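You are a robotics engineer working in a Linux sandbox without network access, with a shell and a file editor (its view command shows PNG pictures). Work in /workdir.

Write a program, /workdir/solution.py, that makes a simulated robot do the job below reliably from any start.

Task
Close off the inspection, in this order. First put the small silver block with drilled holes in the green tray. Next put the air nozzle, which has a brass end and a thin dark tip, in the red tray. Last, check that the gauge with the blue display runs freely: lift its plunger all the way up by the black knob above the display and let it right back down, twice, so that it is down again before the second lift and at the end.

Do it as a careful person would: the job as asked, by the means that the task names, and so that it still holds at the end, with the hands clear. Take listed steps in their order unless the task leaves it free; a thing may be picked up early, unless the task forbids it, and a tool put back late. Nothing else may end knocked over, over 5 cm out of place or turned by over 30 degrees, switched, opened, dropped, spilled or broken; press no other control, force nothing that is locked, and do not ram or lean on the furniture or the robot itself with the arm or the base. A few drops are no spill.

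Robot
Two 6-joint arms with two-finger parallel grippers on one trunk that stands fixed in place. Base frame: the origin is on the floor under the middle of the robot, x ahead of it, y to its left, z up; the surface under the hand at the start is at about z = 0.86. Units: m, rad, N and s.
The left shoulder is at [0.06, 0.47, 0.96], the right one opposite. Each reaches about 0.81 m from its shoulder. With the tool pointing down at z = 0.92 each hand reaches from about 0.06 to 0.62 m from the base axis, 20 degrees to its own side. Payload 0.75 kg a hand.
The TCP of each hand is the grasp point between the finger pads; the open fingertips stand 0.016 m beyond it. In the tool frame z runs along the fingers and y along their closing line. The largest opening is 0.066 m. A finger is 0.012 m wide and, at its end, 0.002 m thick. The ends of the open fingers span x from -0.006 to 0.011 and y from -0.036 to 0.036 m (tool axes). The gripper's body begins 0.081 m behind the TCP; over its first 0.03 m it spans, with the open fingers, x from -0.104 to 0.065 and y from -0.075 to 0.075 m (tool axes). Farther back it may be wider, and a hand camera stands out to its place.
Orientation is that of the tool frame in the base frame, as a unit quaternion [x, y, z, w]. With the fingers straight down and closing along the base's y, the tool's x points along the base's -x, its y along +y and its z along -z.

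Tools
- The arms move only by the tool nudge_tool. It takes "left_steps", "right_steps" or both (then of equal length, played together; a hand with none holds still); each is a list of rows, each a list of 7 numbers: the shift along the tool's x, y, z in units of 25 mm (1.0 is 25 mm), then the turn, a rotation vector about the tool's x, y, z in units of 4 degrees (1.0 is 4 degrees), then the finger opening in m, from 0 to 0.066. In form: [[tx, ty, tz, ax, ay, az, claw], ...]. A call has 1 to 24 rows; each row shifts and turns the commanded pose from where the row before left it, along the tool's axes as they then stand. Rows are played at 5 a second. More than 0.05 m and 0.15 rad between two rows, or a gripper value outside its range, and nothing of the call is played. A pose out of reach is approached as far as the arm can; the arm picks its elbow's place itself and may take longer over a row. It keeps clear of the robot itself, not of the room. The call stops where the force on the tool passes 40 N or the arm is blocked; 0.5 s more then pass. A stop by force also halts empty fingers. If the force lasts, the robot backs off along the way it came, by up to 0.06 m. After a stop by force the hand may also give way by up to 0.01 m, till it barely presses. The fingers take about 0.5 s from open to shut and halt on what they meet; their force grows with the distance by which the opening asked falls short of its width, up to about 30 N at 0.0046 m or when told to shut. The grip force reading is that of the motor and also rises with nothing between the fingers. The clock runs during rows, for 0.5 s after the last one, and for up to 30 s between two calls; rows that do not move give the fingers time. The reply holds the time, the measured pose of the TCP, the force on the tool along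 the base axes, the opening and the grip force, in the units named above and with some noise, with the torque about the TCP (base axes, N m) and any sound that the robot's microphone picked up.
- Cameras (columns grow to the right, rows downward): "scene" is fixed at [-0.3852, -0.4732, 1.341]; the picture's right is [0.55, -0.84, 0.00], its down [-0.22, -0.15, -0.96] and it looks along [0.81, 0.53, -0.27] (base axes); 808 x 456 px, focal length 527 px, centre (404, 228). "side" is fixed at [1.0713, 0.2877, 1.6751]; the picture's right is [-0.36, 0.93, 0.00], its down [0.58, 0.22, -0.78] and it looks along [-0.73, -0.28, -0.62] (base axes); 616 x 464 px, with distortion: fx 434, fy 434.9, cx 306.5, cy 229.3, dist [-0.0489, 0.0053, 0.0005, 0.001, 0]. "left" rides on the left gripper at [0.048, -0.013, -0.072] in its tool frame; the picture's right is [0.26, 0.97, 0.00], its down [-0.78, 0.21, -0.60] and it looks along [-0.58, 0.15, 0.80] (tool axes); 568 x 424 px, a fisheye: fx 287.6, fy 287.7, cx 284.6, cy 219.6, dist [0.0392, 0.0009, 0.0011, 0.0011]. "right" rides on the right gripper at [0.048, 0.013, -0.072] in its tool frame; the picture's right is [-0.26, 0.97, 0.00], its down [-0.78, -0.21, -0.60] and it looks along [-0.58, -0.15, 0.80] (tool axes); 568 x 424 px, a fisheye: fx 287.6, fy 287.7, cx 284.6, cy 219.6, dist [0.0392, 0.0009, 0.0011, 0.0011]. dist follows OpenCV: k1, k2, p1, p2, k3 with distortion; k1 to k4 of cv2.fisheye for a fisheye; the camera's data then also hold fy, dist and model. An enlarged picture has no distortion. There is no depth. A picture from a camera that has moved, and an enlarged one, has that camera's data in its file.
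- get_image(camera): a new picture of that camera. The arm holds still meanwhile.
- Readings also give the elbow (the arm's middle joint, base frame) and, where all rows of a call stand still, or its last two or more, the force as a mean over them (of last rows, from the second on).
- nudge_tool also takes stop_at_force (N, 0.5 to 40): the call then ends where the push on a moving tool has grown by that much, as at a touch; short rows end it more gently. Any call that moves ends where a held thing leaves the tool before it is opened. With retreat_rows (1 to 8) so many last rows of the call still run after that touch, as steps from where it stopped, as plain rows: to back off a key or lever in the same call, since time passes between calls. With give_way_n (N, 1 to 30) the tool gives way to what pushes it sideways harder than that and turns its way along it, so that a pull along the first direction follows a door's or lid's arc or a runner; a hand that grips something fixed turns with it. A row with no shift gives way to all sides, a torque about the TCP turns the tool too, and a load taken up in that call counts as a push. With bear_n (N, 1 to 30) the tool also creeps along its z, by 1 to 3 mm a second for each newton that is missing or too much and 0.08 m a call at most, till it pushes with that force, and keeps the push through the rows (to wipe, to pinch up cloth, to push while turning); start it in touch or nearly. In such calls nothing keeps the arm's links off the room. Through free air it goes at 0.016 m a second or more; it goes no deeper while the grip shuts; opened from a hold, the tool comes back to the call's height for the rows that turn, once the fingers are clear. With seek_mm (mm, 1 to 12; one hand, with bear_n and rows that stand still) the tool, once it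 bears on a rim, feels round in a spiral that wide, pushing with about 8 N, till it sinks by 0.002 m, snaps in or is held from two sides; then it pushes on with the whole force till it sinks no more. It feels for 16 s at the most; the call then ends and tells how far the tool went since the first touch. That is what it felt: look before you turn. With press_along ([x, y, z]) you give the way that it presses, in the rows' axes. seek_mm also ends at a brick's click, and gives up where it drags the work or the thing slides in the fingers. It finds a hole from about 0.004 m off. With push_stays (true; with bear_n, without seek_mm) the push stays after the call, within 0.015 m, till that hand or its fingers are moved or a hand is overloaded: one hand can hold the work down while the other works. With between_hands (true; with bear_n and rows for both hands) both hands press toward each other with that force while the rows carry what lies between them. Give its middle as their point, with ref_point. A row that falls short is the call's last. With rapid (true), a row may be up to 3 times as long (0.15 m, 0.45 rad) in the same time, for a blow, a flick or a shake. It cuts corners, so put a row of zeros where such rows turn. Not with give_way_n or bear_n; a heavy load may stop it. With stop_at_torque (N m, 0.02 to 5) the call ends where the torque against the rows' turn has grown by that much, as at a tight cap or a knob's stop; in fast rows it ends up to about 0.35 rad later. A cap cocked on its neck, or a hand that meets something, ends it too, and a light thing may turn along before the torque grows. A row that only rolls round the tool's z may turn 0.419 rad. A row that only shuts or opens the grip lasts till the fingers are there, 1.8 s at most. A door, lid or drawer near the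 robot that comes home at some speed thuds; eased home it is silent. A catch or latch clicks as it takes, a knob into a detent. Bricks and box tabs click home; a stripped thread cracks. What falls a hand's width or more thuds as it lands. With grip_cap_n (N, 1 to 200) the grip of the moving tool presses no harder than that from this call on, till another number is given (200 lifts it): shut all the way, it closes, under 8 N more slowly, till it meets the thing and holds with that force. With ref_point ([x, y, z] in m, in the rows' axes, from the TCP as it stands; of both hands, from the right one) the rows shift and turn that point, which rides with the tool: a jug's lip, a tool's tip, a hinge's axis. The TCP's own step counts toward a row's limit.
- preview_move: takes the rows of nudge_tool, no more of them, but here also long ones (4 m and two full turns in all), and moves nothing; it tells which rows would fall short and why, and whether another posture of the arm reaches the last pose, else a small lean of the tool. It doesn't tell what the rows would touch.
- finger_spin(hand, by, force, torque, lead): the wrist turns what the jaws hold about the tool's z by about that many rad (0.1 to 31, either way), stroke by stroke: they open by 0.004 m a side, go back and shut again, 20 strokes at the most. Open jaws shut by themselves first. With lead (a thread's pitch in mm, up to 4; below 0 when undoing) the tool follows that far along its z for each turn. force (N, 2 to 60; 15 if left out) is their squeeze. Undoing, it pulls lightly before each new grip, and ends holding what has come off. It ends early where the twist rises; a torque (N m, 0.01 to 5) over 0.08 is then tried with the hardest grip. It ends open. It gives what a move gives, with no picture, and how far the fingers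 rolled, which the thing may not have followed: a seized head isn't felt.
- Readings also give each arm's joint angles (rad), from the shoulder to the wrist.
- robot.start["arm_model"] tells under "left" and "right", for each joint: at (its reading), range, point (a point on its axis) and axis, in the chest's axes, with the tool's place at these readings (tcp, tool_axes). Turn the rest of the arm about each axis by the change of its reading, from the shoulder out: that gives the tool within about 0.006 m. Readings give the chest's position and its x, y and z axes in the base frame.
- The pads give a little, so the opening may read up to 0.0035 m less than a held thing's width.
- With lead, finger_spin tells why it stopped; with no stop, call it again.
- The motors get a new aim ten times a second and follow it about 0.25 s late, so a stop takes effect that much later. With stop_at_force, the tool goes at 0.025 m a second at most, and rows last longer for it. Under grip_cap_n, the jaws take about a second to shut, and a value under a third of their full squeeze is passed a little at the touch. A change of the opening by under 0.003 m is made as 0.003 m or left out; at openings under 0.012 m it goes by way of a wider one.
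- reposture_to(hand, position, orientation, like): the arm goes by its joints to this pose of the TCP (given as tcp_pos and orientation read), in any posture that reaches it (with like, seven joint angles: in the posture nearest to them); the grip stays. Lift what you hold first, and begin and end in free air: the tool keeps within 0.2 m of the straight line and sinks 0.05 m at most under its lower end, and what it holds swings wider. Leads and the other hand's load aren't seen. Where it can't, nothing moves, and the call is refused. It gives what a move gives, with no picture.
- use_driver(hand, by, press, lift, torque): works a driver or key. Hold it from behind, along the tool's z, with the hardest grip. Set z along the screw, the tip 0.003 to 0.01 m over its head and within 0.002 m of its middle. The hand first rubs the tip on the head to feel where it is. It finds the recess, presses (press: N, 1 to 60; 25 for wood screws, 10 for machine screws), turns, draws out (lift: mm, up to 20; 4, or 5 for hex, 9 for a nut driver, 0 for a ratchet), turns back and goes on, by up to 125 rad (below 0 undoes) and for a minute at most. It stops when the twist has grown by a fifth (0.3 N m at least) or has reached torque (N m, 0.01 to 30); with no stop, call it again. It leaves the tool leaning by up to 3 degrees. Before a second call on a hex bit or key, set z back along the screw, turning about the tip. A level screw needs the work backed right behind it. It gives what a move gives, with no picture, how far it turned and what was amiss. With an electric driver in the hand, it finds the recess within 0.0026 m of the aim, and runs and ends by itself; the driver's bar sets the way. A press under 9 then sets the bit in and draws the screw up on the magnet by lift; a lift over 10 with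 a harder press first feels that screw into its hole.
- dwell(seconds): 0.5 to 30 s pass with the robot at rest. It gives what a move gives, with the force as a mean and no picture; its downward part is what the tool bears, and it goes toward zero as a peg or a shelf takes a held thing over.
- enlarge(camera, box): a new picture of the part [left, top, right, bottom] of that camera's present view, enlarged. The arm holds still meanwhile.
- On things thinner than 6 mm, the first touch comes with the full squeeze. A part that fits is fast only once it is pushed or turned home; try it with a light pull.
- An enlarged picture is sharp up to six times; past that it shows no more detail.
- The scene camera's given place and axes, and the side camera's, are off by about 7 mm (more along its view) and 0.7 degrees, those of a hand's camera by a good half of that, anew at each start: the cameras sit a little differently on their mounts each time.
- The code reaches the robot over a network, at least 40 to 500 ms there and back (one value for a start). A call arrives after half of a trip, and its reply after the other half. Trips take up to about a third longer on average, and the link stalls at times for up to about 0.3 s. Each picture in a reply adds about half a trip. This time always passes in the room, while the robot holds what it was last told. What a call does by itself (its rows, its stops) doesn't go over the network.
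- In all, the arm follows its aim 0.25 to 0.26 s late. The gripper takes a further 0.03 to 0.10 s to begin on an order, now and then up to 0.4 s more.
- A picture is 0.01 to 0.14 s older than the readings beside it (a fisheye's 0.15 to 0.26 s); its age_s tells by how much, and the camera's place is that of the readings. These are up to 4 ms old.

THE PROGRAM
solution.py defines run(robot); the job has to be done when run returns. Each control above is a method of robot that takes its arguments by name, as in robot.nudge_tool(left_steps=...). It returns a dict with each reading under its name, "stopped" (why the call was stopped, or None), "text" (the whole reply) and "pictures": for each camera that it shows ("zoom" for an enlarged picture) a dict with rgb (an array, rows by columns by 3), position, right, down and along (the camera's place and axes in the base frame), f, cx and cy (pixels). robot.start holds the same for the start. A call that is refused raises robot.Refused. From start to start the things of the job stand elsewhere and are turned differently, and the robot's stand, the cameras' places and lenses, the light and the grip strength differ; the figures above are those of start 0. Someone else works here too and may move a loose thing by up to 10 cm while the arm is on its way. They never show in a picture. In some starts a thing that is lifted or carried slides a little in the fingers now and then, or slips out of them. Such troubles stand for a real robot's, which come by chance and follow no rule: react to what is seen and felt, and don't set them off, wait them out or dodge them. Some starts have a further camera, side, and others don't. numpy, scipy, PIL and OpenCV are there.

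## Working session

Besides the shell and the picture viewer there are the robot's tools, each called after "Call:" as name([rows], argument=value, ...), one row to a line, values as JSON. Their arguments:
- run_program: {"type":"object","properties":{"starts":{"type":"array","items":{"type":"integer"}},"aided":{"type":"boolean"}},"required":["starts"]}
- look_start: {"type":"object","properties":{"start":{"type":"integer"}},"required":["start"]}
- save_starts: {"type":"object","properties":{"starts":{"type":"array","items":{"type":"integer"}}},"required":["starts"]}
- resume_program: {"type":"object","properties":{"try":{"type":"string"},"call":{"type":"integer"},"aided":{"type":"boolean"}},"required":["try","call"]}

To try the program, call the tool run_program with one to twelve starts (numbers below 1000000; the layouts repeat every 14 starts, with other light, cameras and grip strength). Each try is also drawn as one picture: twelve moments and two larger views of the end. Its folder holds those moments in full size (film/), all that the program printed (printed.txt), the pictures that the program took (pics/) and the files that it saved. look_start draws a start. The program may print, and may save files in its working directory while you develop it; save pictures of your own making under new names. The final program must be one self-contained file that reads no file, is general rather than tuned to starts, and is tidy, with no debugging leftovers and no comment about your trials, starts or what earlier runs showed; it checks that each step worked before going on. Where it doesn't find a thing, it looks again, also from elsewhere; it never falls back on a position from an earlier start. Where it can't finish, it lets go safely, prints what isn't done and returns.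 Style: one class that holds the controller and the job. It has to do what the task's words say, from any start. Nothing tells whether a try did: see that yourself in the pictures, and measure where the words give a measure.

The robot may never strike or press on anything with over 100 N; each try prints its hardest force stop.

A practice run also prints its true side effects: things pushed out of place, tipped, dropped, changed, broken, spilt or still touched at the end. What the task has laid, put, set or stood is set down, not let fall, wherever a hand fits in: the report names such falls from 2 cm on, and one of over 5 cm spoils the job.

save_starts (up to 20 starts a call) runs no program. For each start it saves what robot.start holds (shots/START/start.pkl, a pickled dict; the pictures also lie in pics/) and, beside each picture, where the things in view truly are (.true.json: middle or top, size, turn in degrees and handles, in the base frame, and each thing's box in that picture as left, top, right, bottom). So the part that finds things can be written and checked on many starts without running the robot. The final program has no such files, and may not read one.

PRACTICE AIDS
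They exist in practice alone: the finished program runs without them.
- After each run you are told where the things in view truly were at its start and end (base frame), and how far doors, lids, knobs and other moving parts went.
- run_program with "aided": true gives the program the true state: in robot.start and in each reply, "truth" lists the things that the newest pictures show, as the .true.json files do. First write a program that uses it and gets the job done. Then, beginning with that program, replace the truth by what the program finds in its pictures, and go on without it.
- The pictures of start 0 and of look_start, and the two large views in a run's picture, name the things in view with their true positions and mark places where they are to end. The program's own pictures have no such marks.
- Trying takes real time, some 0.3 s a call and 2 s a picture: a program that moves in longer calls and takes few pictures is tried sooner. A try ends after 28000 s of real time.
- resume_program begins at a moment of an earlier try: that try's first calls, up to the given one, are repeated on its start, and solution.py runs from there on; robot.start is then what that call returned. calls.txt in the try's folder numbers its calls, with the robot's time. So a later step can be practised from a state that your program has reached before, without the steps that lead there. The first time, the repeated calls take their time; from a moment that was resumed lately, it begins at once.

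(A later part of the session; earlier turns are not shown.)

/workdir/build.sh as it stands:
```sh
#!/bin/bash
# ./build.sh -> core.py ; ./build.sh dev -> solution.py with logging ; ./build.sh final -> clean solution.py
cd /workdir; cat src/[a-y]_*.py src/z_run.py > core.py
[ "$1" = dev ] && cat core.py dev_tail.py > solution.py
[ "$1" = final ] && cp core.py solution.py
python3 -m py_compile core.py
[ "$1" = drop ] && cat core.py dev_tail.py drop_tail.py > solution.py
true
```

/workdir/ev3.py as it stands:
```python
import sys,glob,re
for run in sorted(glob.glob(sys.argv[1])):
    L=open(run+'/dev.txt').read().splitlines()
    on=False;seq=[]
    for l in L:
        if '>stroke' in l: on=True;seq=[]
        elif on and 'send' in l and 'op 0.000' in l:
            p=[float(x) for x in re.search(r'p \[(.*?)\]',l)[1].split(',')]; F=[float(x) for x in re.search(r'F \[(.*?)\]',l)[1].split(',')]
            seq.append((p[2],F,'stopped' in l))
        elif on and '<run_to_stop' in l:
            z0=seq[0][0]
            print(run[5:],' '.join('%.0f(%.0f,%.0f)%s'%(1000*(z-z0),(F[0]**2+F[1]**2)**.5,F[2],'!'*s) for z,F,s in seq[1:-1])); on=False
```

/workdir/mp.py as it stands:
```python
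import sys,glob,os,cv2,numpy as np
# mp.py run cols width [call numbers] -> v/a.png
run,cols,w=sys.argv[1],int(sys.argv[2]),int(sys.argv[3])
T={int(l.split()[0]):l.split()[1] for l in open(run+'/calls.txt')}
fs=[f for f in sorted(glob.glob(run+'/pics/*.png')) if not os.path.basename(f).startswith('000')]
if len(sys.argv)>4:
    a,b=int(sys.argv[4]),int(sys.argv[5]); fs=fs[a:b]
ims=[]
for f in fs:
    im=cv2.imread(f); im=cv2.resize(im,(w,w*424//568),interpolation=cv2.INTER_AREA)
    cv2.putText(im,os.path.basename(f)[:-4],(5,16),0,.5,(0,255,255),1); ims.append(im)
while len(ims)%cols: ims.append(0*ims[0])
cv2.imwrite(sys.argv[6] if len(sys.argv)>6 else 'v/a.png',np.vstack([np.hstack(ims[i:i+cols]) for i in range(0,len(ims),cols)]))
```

View /workdir/v/a.png

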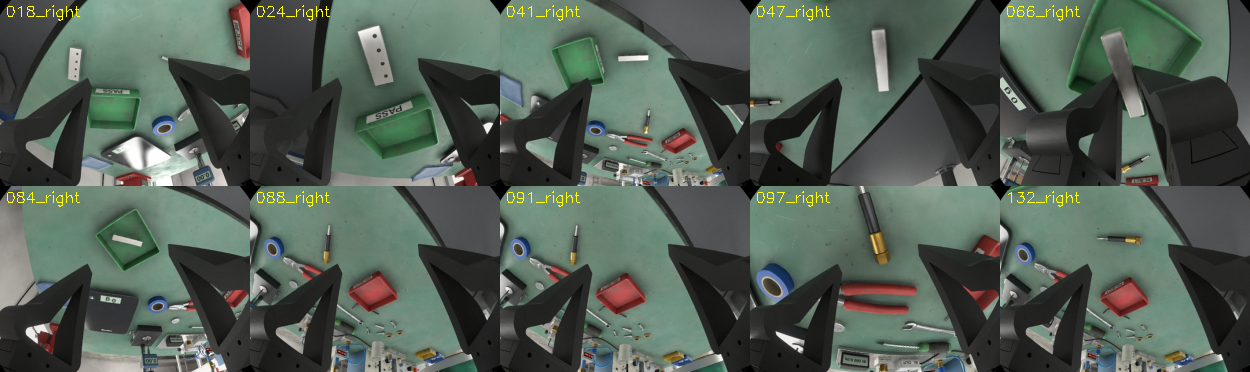

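View /workdir/v/b.png

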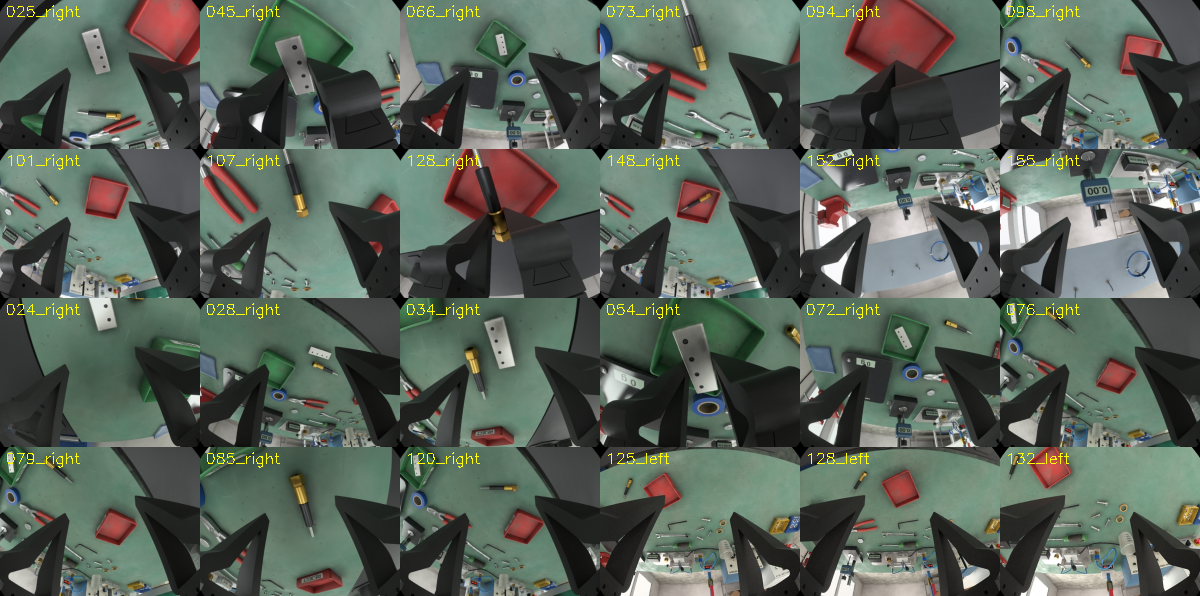

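```bash
cd /workdir; python3 - <<'EOF'
import glob
for r in ['runs/021_start412','runs/021_start413']:
    L=[l.split() for l in open(r+'/calls.txt')]
    t=[float(l[1]) for l in L]
    k=[i for i,l in enumerate(L) if l[3]=='get_image']
    for a,b in zip(k[-3:],k[-2:]):
        print(r[-3:],'%.0fs:'%t[a],' '.join('%.1f'%(t[i]-t[i-1]) for i in range(a+1,b+1)))
EOF
python3 - <<'EOF'
import glob,cv2,numpy as np
rows=[]
for r in sorted(glob.glob('/workdir/runs/02[01]_*')):
    fs=[f for f in sorted(glob.glob(r+'/pics/*_right.png')) if '/000_' not in f][-3:]
    ims=[cv2.resize(cv2.imread(f)[0:260,170:400],(92,104),interpolation=cv2.INTER_AREA) for f in fs]
    im=np.vstack(ims); cv2.putText(im,r[-3:],(2,12),0,.45,(0,255,255),1); rows.append(im)
cv2.imwrite('/workdir/v/a.png',np.hstack(rows))
EOF
```

```text
412 187s: 1.4 1.1 1.5 1.0 1.4 1.1 1.2 1.2 1.1 1.2 1.2 1.2 1.2 1.1 1.2 1.2 1.2 1.1 1.2 1.2 1.2 1.2 1.1 1.2 1.2 1.2 1.1 1.2 1.2 2.4 1.4 1.3 0.7 0.1
412 227s: 1.5 1.4 1.6 1.0 1.4 1.1 1.2 1.2 1.2 1.2 1.1 1.2 1.2 1.2 1.1 1.6 1.2 1.2 1.2 1.3 1.2 1.2 1.2 1.3 1.1 1.2 1.2 1.2 1.6 1.2 1.2 1.2 1.2 1.2 1.2 1.2 2.4 1.6 1.1 0.8 0.1
413 195s: 1.4 1.2 1.5 1.0 1.4 1.3 1.2 1.2 1.3 1.2 1.2 1.2 1.3 1.2 1.3 1.2 1.2 1.2 1.3 1.2 1.3 1.2 1.2 1.2 1.2 1.3 1.2 2.5 1.4 1.0 0.9 0.1
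413 235s: 1.6 1.4 1.3 1.0 1.5 1.2 1.2 1.3 1.2 1.2 1.3 1.2 1.2 1.3 1.2 1.2 1.2 1.3 1.2 1.2 1.2 1.3 1.2 1.2 1.3 1.2 1.2 2.5 1.4 1.3 0.8 0.1
```

View /workdir/v/a.png

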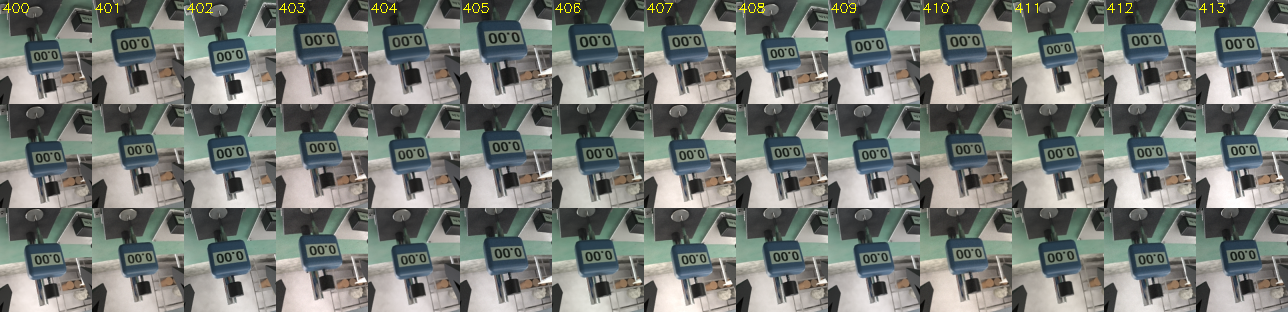

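```bash
cd /workdir; ./build.sh dev
```

```text
(no output)
```

Call:
run_program(starts=[412], aided=true)

```text
start 412: the program ran to its end; ended at 281 s after 248 calls; force stops 1, the hardest at 40 N; side effects: none; picture: runs/022_start412/film.png
truly, at the start (base frame, m): drilled aluminium block middle [0.261, -0.036, 0.866], turned -38.0 degrees; green pass tray middle [0.372, -0.288, 0.875], turned 104.0 degrees; brass air nozzle middle [0.365, -0.112, 0.867], turned -34.0 degrees; red reject tray middle [0.363, 0.18, 0.875], turned -3.0 degrees; gauge plunger middle [0.7, -0.19, 0.985], slid to -0.0 (shut 0.0, open 0.04); parts scale tare button middle [0.514, -0.415, 0.879], slid to -0.0 (shut 0.0, open 0.002); scorched ring middle [0.51, 0.36, 0.863], turned -90.0 degrees; blue rag middle [0.549, -0.544, 0.863], its own corners [[0.49, -0.495, 0.861], [0.489, -0.5, 0.863], [0.491, -0.501, 0.865], [0.494, -0.496, 0.866]], 27% lying open; socket screw middle [0.485, 0.279, 0.865], turned -102.0 degrees; scorched ring middle [0.56, 0.348, 0.863], turned -90.0 degrees; parts scale middle [0.6, -0.36, 0.869], turned -90.0 degrees; socket screw middle [0.572, 0.298, 0.865], turned -21.0 degrees; socket screw middle [0.537, 0.254, 0.865], turned -66.0 degrees; spring clip middle [0.532, 0.698, 0.866], turned 88.0 degrees; push-in fitting middle [0.67, 0.49, 0.91], turned -90.0 degrees; insulating tape middle [0.52, -0.21, 0.869], turned -90.0 degrees
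truly, at the end (base frame, m): drilled aluminium block middle [0.369, -0.293, 0.87], turned -33.0 degrees; green pass tray middle [0.368, -0.291, 0.875], turned 104.0 degrees; brass air nozzle middle [0.361, 0.183, 0.871], turned -139.0 degrees; red reject tray middle [0.361, 0.182, 0.875], turned -2.0 degrees; gauge plunger middle [0.7, -0.19, 0.985], slid to -0.0 (shut 0.0, open 0.04); parts scale tare button middle [0.514, -0.415, 0.879], slid to -0.0 (shut 0.0, open 0.002); scorched ring middle [0.51, 0.36, 0.863], turned -90.0 degrees; socket screw middle [0.485, 0.279, 0.865], turned -102.0 degrees; blue rag middle [0.549, -0.544, 0.863], its own corners [[0.49, -0.495, 0.861], [0.489, -0.5, 0.863], [0.491, -0.501, 0.865], [0.494, -0.496, 0.866]], 27% lying open; scorched ring middle [0.56, 0.348, 0.863], turned -90.0 degrees; parts scale middle [0.6, -0.36, 0.869], turned -90.0 degrees; socket screw middle [0.537, 0.254, 0.865], turned -66.0 degrees; socket screw middle [0.572, 0.298, 0.865], turned -21.0 degrees
truly, parts that move: gauge plunger slides from 0 (shut) to 40 (open) mm: -0 at the start, -0 to 40 on the way, -0 at the end; parts scale tare button slides from 0 (shut) to 2 (open) mm: -0 at the start, -0 to -0 on the way, -0 at the end; throttle knob turns from -90 (shut) to 90 (open) degrees: 90 at the start, 90 to 90 on the way, 90 at the end; test cylinder rod slides from 0 (shut) to 60 (open) mm: 0 at the start, 0 to 0 on the way, 0 at the end; hand valve lever turns from -20 (shut) to 20 (open) degrees: -20 at the start, -20 to -20 on the way, -20 at the end
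The inspection is closed off.
```

```bash
cd /workdir; cp final_020.py solution.py; md5sum solution.py; python3 ev.py 'runs/022*' 130; python3 ev3.py 'runs/022*'; grep -h "run_to_stop" runs/022*/dev.txt | sed 's/\[[^]]*\]//' | cut -c1-110
```

```text
69949c5457eeb294c8902f2f7475c351  solution.py
== 022_start412 picks 3 searches 6 strokes [41, 41] gaps [1, 0, 1, 1, 3, 1]
   206.2    send r 3 op 0.000 p [0.708, -0.21, 1.084] w 0.020 F [1.6, 2.3, -0.6] row 3 (right hand): FORCE at 40 N (the readings are 
   carry z 24/32/26 19/25/22 24/33/30 sag 052
   trays green 5mm@59.4 red 3mm@173.3
022_start412 0(17,-3) 4(19,-4) 5(18,-9) 9(23,-9) 13(24,-8) 20(30,-10) 20(18,-9) 26(19,-11) 30(20,-11) 36(22,-12) 40(31,-19) 40(3,-1)! 40(12,-8) 41(23,-17) 41(29,-19) 41(27,-23)
022_start412 0(19,-2) 4(22,-8) 8(24,-9) 10(22,-9) 13(16,-9) 18(19,-10) 22(18,-10) 28(6,-6) 35(20,-11) 39(19,-11) 41(31,-20) 41(22,-23)
 211.7 <run_to_stop 0.0408  0.04
 225.6 <run_to_stop 0.0406  -0.0
 253.5 <run_to_stop 0.0407  0.04
 270.9 <run_to_stop 0.0413  -0.0
```

```bash
cd /workdir; grep get_image runs/021_start412/calls.txt | tail -6; printf 'def run(robot):\n    print(robot.start["time"], robot.start["stopped"])\n' > solution.py
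```

```text
155 174.9 s get_image
159 180.8 s get_image
162 184.7 s get_image
165 186.8 s get_image
199 227.3 s get_image
240 278.0 s get_image
```

Call:
resume_program(try="021_start412", call=199)

```text
start 412: the program ran to its end; ended at 227 s after 0 calls; force stops 0; side effects: none; picture: runs/023_start412/film.png
truly, at the start (base frame, m): drilled aluminium block middle [0.261, -0.036, 0.866], turned -38.0 degrees; green pass tray middle [0.372, -0.288, 0.875], turned 104.0 degrees; brass air nozzle middle [0.365, -0.112, 0.867], turned -34.0 degrees; red reject tray middle [0.363, 0.18, 0.875], turned -3.0 degrees; gauge plunger middle [0.7, -0.19, 0.985], slid to -0.0 (shut 0.0, open 0.04); parts scale tare button middle [0.514, -0.415, 0.879], slid to -0.0 (shut 0.0, open 0.002); scorched ring middle [0.51, 0.36, 0.863], turned -90.0 degrees; blue rag middle [0.549, -0.544, 0.863], its own corners [[0.49, -0.495, 0.861], [0.489, -0.5, 0.863], [0.491, -0.501, 0.865], [0.494, -0.496, 0.866]], 27% lying open; socket screw middle [0.485, 0.279, 0.865], turned -102.0 degrees; scorched ring middle [0.56, 0.348, 0.863], turned -90.0 degrees; parts scale middle [0.6, -0.36, 0.869], turned -90.0 degrees; socket screw middle [0.572, 0.298, 0.865], turned -21.0 degrees; socket screw middle [0.537, 0.254, 0.865], turned -66.0 degrees; spring clip middle [0.532, 0.698, 0.866], turned 88.0 degrees; push-in fitting middle [0.67, 0.49, 0.91], turned -90.0 degrees; insulating tape middle [0.52, -0.21, 0.869], turned -90.0 degrees
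truly, at the end (base frame, m): drilled aluminium block middle [0.367, -0.293, 0.87], turned -34.0 degrees; green pass tray middle [0.364, -0.294, 0.875], turned 103.0 degrees; brass air nozzle middle [0.36, 0.182, 0.871], turned -140.0 degrees; red reject tray middle [0.36, 0.183, 0.875], turned -3.0 degrees; gauge plunger middle [0.7, -0.19, 0.985], slid to -0.0 (shut 0.0, open 0.04); insulating tape middle [0.52, -0.21, 0.869], turned -90.0 degrees; steel setting disc middle [0.6, -0.1, 0.865], turned -90.0 degrees; parts scale middle [0.6, -0.36, 0.869], turned -90.0 degrees; pliers middle [0.503, -0.082, 0.868], turned -80.0 degrees; parts scale tare button middle [0.514, -0.415, 0.879], slid to -0.0 (shut 0.0, open 0.002); throttle knob middle [0.735, 0.04, 0.901], turned to 90.0 degrees (shut -90.0, open 90.0); test cylinder rod middle [0.81, 0.056, 0.9], slid to 0.0 (shut 0.0, open 0.06); spanner middle [0.57, 0.11, 0.864], turned -94.0 degrees; flat screwdriver middle [0.64, 0.1, 0.875], turned -87.0 degrees; blue rag middle [0.549, -0.544, 0.863], its own corners [[0.49, -0.495, 0.861], [0.489, -0.5, 0.863], [0.491, -0.501, 0.865], [0.494, -0.496, 0.866]], 27% lying open; hand valve lever middle [0.737, 0.137, 0.954], turned to -20.0 degrees (shut -20.0, open 20.0)
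truly, parts that move: gauge plunger slides from 0 (shut) to 40 (open) mm: -0 at the start, -0 to 40 on the way, -0 at the end; parts scale tare button slides from 0 (shut) to 2 (open) mm: -0 at the start, -0 to -0 on the way, -0 at the end; throttle knob turns from -90 (shut) to 90 (open) degrees: 90 at the start, 90 to 90 on the way, 90 at the end; test cylinder rod slides from 0 (shut) to 60 (open) mm: 0 at the start, 0 to 0 on the way, 0 at the end; hand valve lever turns from -20 (shut) to 20 (open) degrees: -20 at the start, -20 to -20 on the way, -20 at the end
227.3 None
```

```bash
cd /workdir; cp final_020.py solution.py; md5sum solution.py
```

```text
69949c5457eeb294c8902f2f7475c351  solution.py
```

```bash
cd /workdir; printf 'def run(robot):\n    print(robot.start["time"], robot.start["stopped"])\n' > solution.py
```

```text
(no output)
```

Call:
resume_program(try="021_start412", call=240)

```text
start 412: the program ran to its end; ended at 278 s after 0 calls; force stops 4, the hardest at 40 N; side effects: none; picture: runs/024_start412/film.png
truly, at the start (base frame, m): drilled aluminium block middle [0.261, -0.036, 0.866], turned -38.0 degrees; green pass tray middle [0.372, -0.288, 0.875], turned 104.0 degrees; brass air nozzle middle [0.365, -0.112, 0.867], turned -34.0 degrees; red reject tray middle [0.363, 0.18, 0.875], turned -3.0 degrees; gauge plunger middle [0.7, -0.19, 0.985], slid to -0.0 (shut 0.0, open 0.04); parts scale tare button middle [0.514, -0.415, 0.879], slid to -0.0 (shut 0.0, open 0.002); scorched ring middle [0.51, 0.36, 0.863], turned -90.0 degrees; blue rag middle [0.549, -0.544, 0.863], its own corners [[0.49, -0.495, 0.861], [0.489, -0.5, 0.863], [0.491, -0.501, 0.865], [0.494, -0.496, 0.866]], 27%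 lying open; socket screw middle [0.485, 0.279, 0.865], turned -102.0 degrees; scorched ring middle [0.56, 0.348, 0.863], turned -90.0 degrees; parts scale middle [0.6, -0.36, 0.869], turned -90.0 degrees; socket screw middle [0.572, 0.298, 0.865], turned -21.0 degrees; socket screw middle [0.537, 0.254, 0.865], turned -66.0 degrees; spring clip middle [0.532, 0.698, 0.866], turned 88.0 degrees; push-in fitting middle [0.67, 0.49, 0.91], turned -90.0 degrees; insulating tape middle [0.52, -0.21, 0.869], turned -90.0 degrees
truly, at the end (base frame, m): drilled aluminium block middle [0.367, -0.293, 0.87], turned -34.0 degrees; green pass tray middle [0.364, -0.294, 0.875], turned 103.0 degrees; brass air nozzle middle [0.36, 0.182, 0.871], turned -140.0 degrees; red reject tray middle [0.36, 0.183, 0.875], turned -3.0 degrees; gauge plunger middle [0.7, -0.19, 0.985], slid to -0.0 (shut 0.0, open 0.04); insulating tape middle [0.52, -0.21, 0.869], turned -90.0 degrees; steel setting disc middle [0.6, -0.1, 0.865], turned -90.0 degrees; parts scale middle [0.6, -0.36, 0.869], turned -90.0 degrees; pliers middle [0.503, -0.082, 0.868], turned -80.0 degrees; parts scale tare button middle [0.514, -0.415, 0.879], slid to -0.0 (shut 0.0, open 0.002); throttle knob middle [0.735, 0.04, 0.901], turned to 90.0 degrees (shut -90.0, open 90.0); test cylinder rod middle [0.81, 0.056, 0.9], slid to 0.0 (shut 0.0, open 0.06); spanner middle [0.57, 0.11, 0.864], turned -94.0 degrees; flat screwdriver middle [0.64, 0.1, 0.875], turned -87.0 degrees; blue rag middle [0.549, -0.544, 0.863], its own corners [[0.49, -0.495, 0.861], [0.489, -0.5, 0.863], [0.491, -0.501, 0.865], [0.494, -0.496, 0.866]], 27% lying open; hand valve lever middle [0.737, 0.137, 0.954], turned to -20.0 degrees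 (shut -20.0, open 20.0)
truly, parts that move: gauge plunger slides from 0 (shut) to 40 (open) mm: -0 at the start, -0 to 40 on the way, -0 at the end; parts scale tare button slides from 0 (shut) to 2 (open) mm: -0 at the start, -0 to -0 on the way, -0 at the end; throttle knob turns from -90 (shut) to 90 (open) degrees: 90 at the start, 90 to 90 on the way, 90 at the end; test cylinder rod slides from 0 (shut) to 60 (open) mm: 0 at the start, 0 to 0 on the way, 0 at the end; hand valve lever turns from -20 (shut) to 20 (open) degrees: -20 at the start, -20 to -20 on the way, -20 at the end
278.0 None
```

```bash
cd /workdir; cp final_020.py solution.py; md5sum solution.py; cmp solution.py runs/021_start413/solution.py && echo same
```

```text
69949c5457eeb294c8902f2f7475c351  solution.py
same
```

```bash
cd /workdir; md5sum solution.py
```

```text
69949c5457eeb294c8902f2f7475c351  solution.py
```

Call:
run_program(starts=[501,506,513])

```text
start 501: the program ran to its end; ended at 314 s after 225 calls; force stops 0; side effects: none; picture: runs/025_start501/film.png
truly, at the start (base frame, m): drilled aluminium block middle [0.224, -0.177, 0.866], turned 129.0 degrees; green pass tray middle [0.383, -0.269, 0.875], turned 119.0 degrees; brass air nozzle middle [0.394, -0.099, 0.867], turned -15.0 degrees; red reject tray middle [0.394, 0.162, 0.875], turned 32.0 degrees; gauge plunger middle [0.7, -0.19, 0.985], slid to -0.0 (shut 0.0, open 0.04); parts scale tare button middle [0.514, -0.415, 0.879], slid to -0.0 (shut 0.0, open 0.002); scorched ring middle [0.51, 0.36, 0.863], turned -90.0 degrees; blue rag middle [0.549, -0.544, 0.863], its own corners [[0.49, -0.495, 0.861], [0.489, -0.5, 0.863], [0.491, -0.501, 0.865], [0.494, -0.496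, 0.866]], 27% lying open; socket screw middle [0.485, 0.279, 0.865], turned -102.0 degrees; scorched ring middle [0.56, 0.348, 0.863], turned -90.0 degrees; spring clip middle [0.515, 0.696, 0.866], turned -85.0 degrees; parts scale middle [0.6, -0.36, 0.869], turned -90.0 degrees; socket screw middle [0.572, 0.298, 0.865], turned -21.0 degrees; socket screw middle [0.537, 0.254, 0.865], turned -66.0 degrees; push-in fitting middle [0.67, 0.49, 0.91], turned -90.0 degrees; insulating tape middle [0.52, -0.21, 0.869], turned -90.0 degrees
truly, at the end (base frame, m): drilled aluminium block middle [0.38, -0.27, 0.87], turned 162.0 degrees; green pass tray middle [0.38, -0.268, 0.875], turned 119.0 degrees; brass air nozzle middle [0.395, 0.168, 0.871], turned 76.0 degrees; red reject tray middle [0.393, 0.163, 0.875], turned 32.0 degrees; gauge plunger middle [0.7, -0.19, 0.985], slid to -0.0 (shut 0.0, open 0.04); parts scale tare button middle [0.514, -0.415, 0.879], slid to -0.0 (shut 0.0, open 0.002); scorched ring middle [0.51, 0.36, 0.863], turned -90.0 degrees; blue rag middle [0.549, -0.544, 0.863], its own corners [[0.49, -0.495, 0.861], [0.489, -0.5, 0.863], [0.491, -0.501, 0.865], [0.494, -0.496, 0.866]], 27% lying open; socket screw middle [0.485, 0.279, 0.865], turned -102.0 degrees; scorched ring middle [0.56, 0.348, 0.863], turned -90.0 degrees; spring clip middle [0.515, 0.696, 0.866], turned -85.0 degrees; parts scale middle [0.6, -0.36, 0.869], turned -90.0 degrees; socket screw middle [0.537, 0.254, 0.865], turned -66.0 degrees; socket screw middle [0.572, 0.298, 0.865], turned -21.0 degrees
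truly, parts that move: gauge plunger slides from 0 (shut) to 40 (open) mm: -0 at the start, -0 to 40 on the way, -0 at the end; parts scale tare button slides from 0 (shut) to 2 (open) mm: -0 at the start, -0 to -0 on the way, -0 at the end; throttle knob turns from -90 (shut) to 90 (open) degrees: 90 at the start, 90 to 90 on the way, 90 at the end; test cylinder rod slides from 0 (shut) to 60 (open) mm: 0 at the start, 0 to 0 on the way, 0 at the end; hand valve lever turns from -20 (shut) to 20 (open) degrees: -20 at the start, -20 to -20 on the way, -20 at the end
The inspection is closed off.

start 506: the program ran to its end; ended at 326 s after 246 calls; force stops 0; side effects: none; picture: runs/025_start506/film.png
truly, at the start (base frame, m): drilled aluminium block middle [0.26, -0.238, 0.866], turned 123.0 degrees; green pass tray middle [0.382, -0.262, 0.875], turned -136.0 degrees; brass air nozzle middle [0.4, -0.087, 0.867], turned -148.0 degrees; red reject tray middle [0.422, 0.098, 0.875], turned -8.0 degrees; gauge plunger middle [0.7, -0.19, 0.985], slid to -0.0 (shut 0.0, open 0.04); parts scale tare button middle [0.514, -0.415, 0.879], slid to -0.0 (shut 0.0, open 0.002); scorched ring middle [0.51, 0.36, 0.863], turned -90.0 degrees; blue rag middle [0.549, -0.544, 0.863], its own corners [[0.49, -0.495, 0.861], [0.489, -0.5, 0.863], [0.491, -0.501, 0.865], [0.494, -0.496, 0.866]], 27% lying open; socket screw middle [0.485, 0.279, 0.865], turned -102.0 degrees; scorched ring middle [0.56, 0.348, 0.863], turned -90.0 degrees; parts scale middle [0.6, -0.36, 0.869], turned -90.0 degrees; socket screw middle [0.572, 0.298, 0.865], turned -21.0 degrees; socket screw middle [0.537, 0.254, 0.865], turned -66.0 degrees; push-in fitting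 middle [0.67, 0.49, 0.91], turned -90.0 degrees; insulating tape middle [0.52, -0.21, 0.869], turned -90.0 degrees; spring clip middle [0.55, 0.7, 0.866], turned -92.0 degrees
truly, at the end (base frame, m): drilled aluminium block middle [0.383, -0.264, 0.87], turned -179.0 degrees; green pass tray middle [0.382, -0.266, 0.875], turned -137.0 degrees; brass air nozzle middle [0.422, 0.098, 0.871], turned -50.0 degrees; red reject tray middle [0.421, 0.097, 0.875], turned -7.0 degrees; gauge plunger middle [0.7, -0.19, 0.985], slid to -0.0 (shut 0.0, open 0.04); parts scale tare button middle [0.514, -0.415, 0.879], slid to -0.0 (shut 0.0, open 0.002); scorched ring middle [0.51, 0.36, 0.863], turned -90.0 degrees; socket screw middle [0.485, 0.279, 0.865], turned -102.0 degrees; blue rag middle [0.549, -0.544, 0.863], its own corners [[0.49, -0.495, 0.861], [0.489, -0.5, 0.863], [0.491, -0.501, 0.865], [0.494, -0.496, 0.866]], 27% lying open; scorched ring middle [0.56, 0.348, 0.863], turned -90.0 degrees; parts scale middle [0.6, -0.36, 0.869], turned -90.0 degrees; socket screw middle [0.537, 0.254, 0.865], turned -66.0 degrees; socket screw middle [0.572, 0.298, 0.865], turned -21.0 degrees
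truly, parts that move: gauge plunger slides from 0 (shut) to 40 (open) mm: -0 at the start, -0 to 40 on the way, -0 at the end; parts scale tare button slides from 0 (shut) to 2 (open) mm: -0 at the start, -0 to -0 on the way, -0 at the end; throttle knob turns from -90 (shut) to 90 (open) degrees: 90 at the start, 90 to 90 on the way, 90 at the end; hand valve lever turns from -20 (shut) to 20 (open) degrees: -20 at the start, -20 to -20 on the way, -20 at the end; test cylinder rod slides from 0 (shut) to 60 (open) mm: 0 at the start, 0 to 0 on the way, 0 at the end
The inspection is closed off.

start 513: the program ran to its end; ended at 267 s after 223 calls; force stops 0; side effects: none; picture: runs/025_start513/film.png
truly, at the start (base frame, m): drilled aluminium block middle [0.299, -0.174, 0.866], turned -123.0 degrees; green pass tray middle [0.353, -0.341, 0.875], turned -156.0 degrees; brass air nozzle middle [0.38, -0.169, 0.867], turned -134.0 degrees; red reject tray middle [0.359, 0.092, 0.875], turned -156.0 degrees; gauge plunger middle [0.7, -0.24, 0.985], slid to -0.0 (shut 0.0, open 0.04); parts scale tare button middle [0.514, -0.465, 0.879], slid to -0.0 (shut 0.0, open 0.002); scorched ring middle [0.51, 0.31, 0.863], turned -90.0 degrees; blue rag middle [0.549, -0.594, 0.863], its own corners [[0.49, -0.545, 0.861], [0.489, -0.55, 0.863], [0.491, -0.551, 0.865], [0.494, -0.546, 0.866]], 27% lying open; spring clip middle [0.532, 0.648, 0.866], turned 88.0 degrees; parts scale middle [0.6, -0.41, 0.869], turned -90.0 degrees; insulating tape middle [0.52, -0.26, 0.869], turned -90.0 degrees; socket screw middle [0.485, 0.229, 0.865], turned -102.0 degrees; spring clip middle [0.55, 0.65, 0.866], turned -92.0 degrees; scorched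 ring middle [0.56, 0.298, 0.863], turned -90.0 degrees; yellow clip tray middle [0.55, 0.67, 0.875], turned -90.0 degrees; spring clip middle [0.568, 0.648, 0.866], turned -87.0 degrees
truly, at the end (base frame, m): drilled aluminium block middle [0.355, -0.34, 0.87], turned -114.0 degrees; green pass tray middle [0.353, -0.34, 0.875], turned -156.0 degrees; brass air nozzle middle [0.36, 0.093, 0.871], turned -19.0 degrees; red reject tray middle [0.359, 0.093, 0.875], turned -156.0 degrees; gauge plunger middle [0.7, -0.24, 0.985], slid to -0.0 (shut 0.0, open 0.04); parts scale tare button middle [0.514, -0.465, 0.879], slid to -0.0 (shut 0.0, open 0.002); scorched ring middle [0.51, 0.31, 0.863], turned -90.0 degrees; blue rag middle [0.549, -0.594, 0.863], its own corners [[0.49, -0.545, 0.861], [0.489, -0.55, 0.863], [0.491, -0.551, 0.865], [0.494, -0.546, 0.866]], 27% lying open; socket screw middle [0.485, 0.229, 0.865], turned -102.0 degrees; insulating tape middle [0.52, -0.26, 0.869], turned -90.0 degrees; parts scale middle [0.6, -0.41, 0.869], turned -90.0 degrees; scorched ring middle [0.56, 0.298, 0.863], turned -90.0 degrees; spring clip middle [0.55, 0.65, 0.866], turned -92.0 degrees; yellow clip tray middle [0.55, 0.67, 0.875], turned -90.0 degrees; spring clip middle [0.568, 0.648, 0.866], turned -87.0 degrees; spring clip middle [0.532, 0.695, 0.866], turned -89.0 degrees
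truly, parts that move: gauge plunger slides from 0 (shut) to 40 (open) mm: -0 at the start, -0 to 40 on the way, -0 at the end; parts scale tare button slides from 0 (shut) to 2 (open) mm: -0 at the start, -0 to -0 on the way, -0 at the end; throttle knob turns from -90 (shut) to 90 (open) degrees: 90 at the start, 90 to 90 on the way, 90 at the end; test cylinder rod slides from 0 (shut) to 60 (open) mm: 0 at the start, 0 to 0 on the way, 0 at the end; hand valve lever turns from -20 (shut) to 20 (open) degrees: -20 at the start, -20 to -20 on the way, -20 at the end
The inspection is closed off.
```

```bash
cd /workdir; for r in runs/025*; do echo ${r: -3} $(ls $r/pics/*.png | sed 's/.*\///; s/_right.png//; s/_left.png/L/' | grep -v '^000'); done; python3 mp.py runs/025_start506 7 170 5 12 v/a.png; cmp solution.py runs/025_start513/solution.py && echo same
```

```text
501 003 007 010 014 018 024 045 064 068 071 078 113 118L 121L 125L 128L 132L 136L 139L 145L 164L 183L 188 191 226 260
506 003 007 010 014 018 024 030 051 069 073 076 082 121 126L 129L 133L 136L 140L 144L 147L 153L 173L 192L 196 200 203 243 283
513 003 007 010 014 018 024 043 061 064 070 105 110L 114L 117L 121L 124L 128L 131L 137L 150L 169L 174 177 217 256
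same
```

View /workdir/v/a.png

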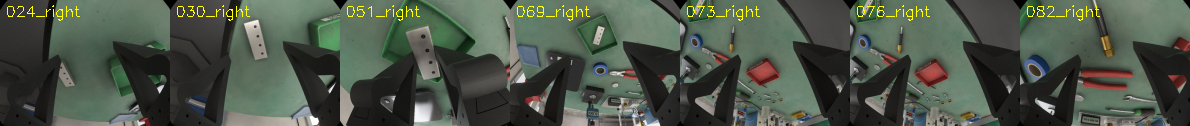

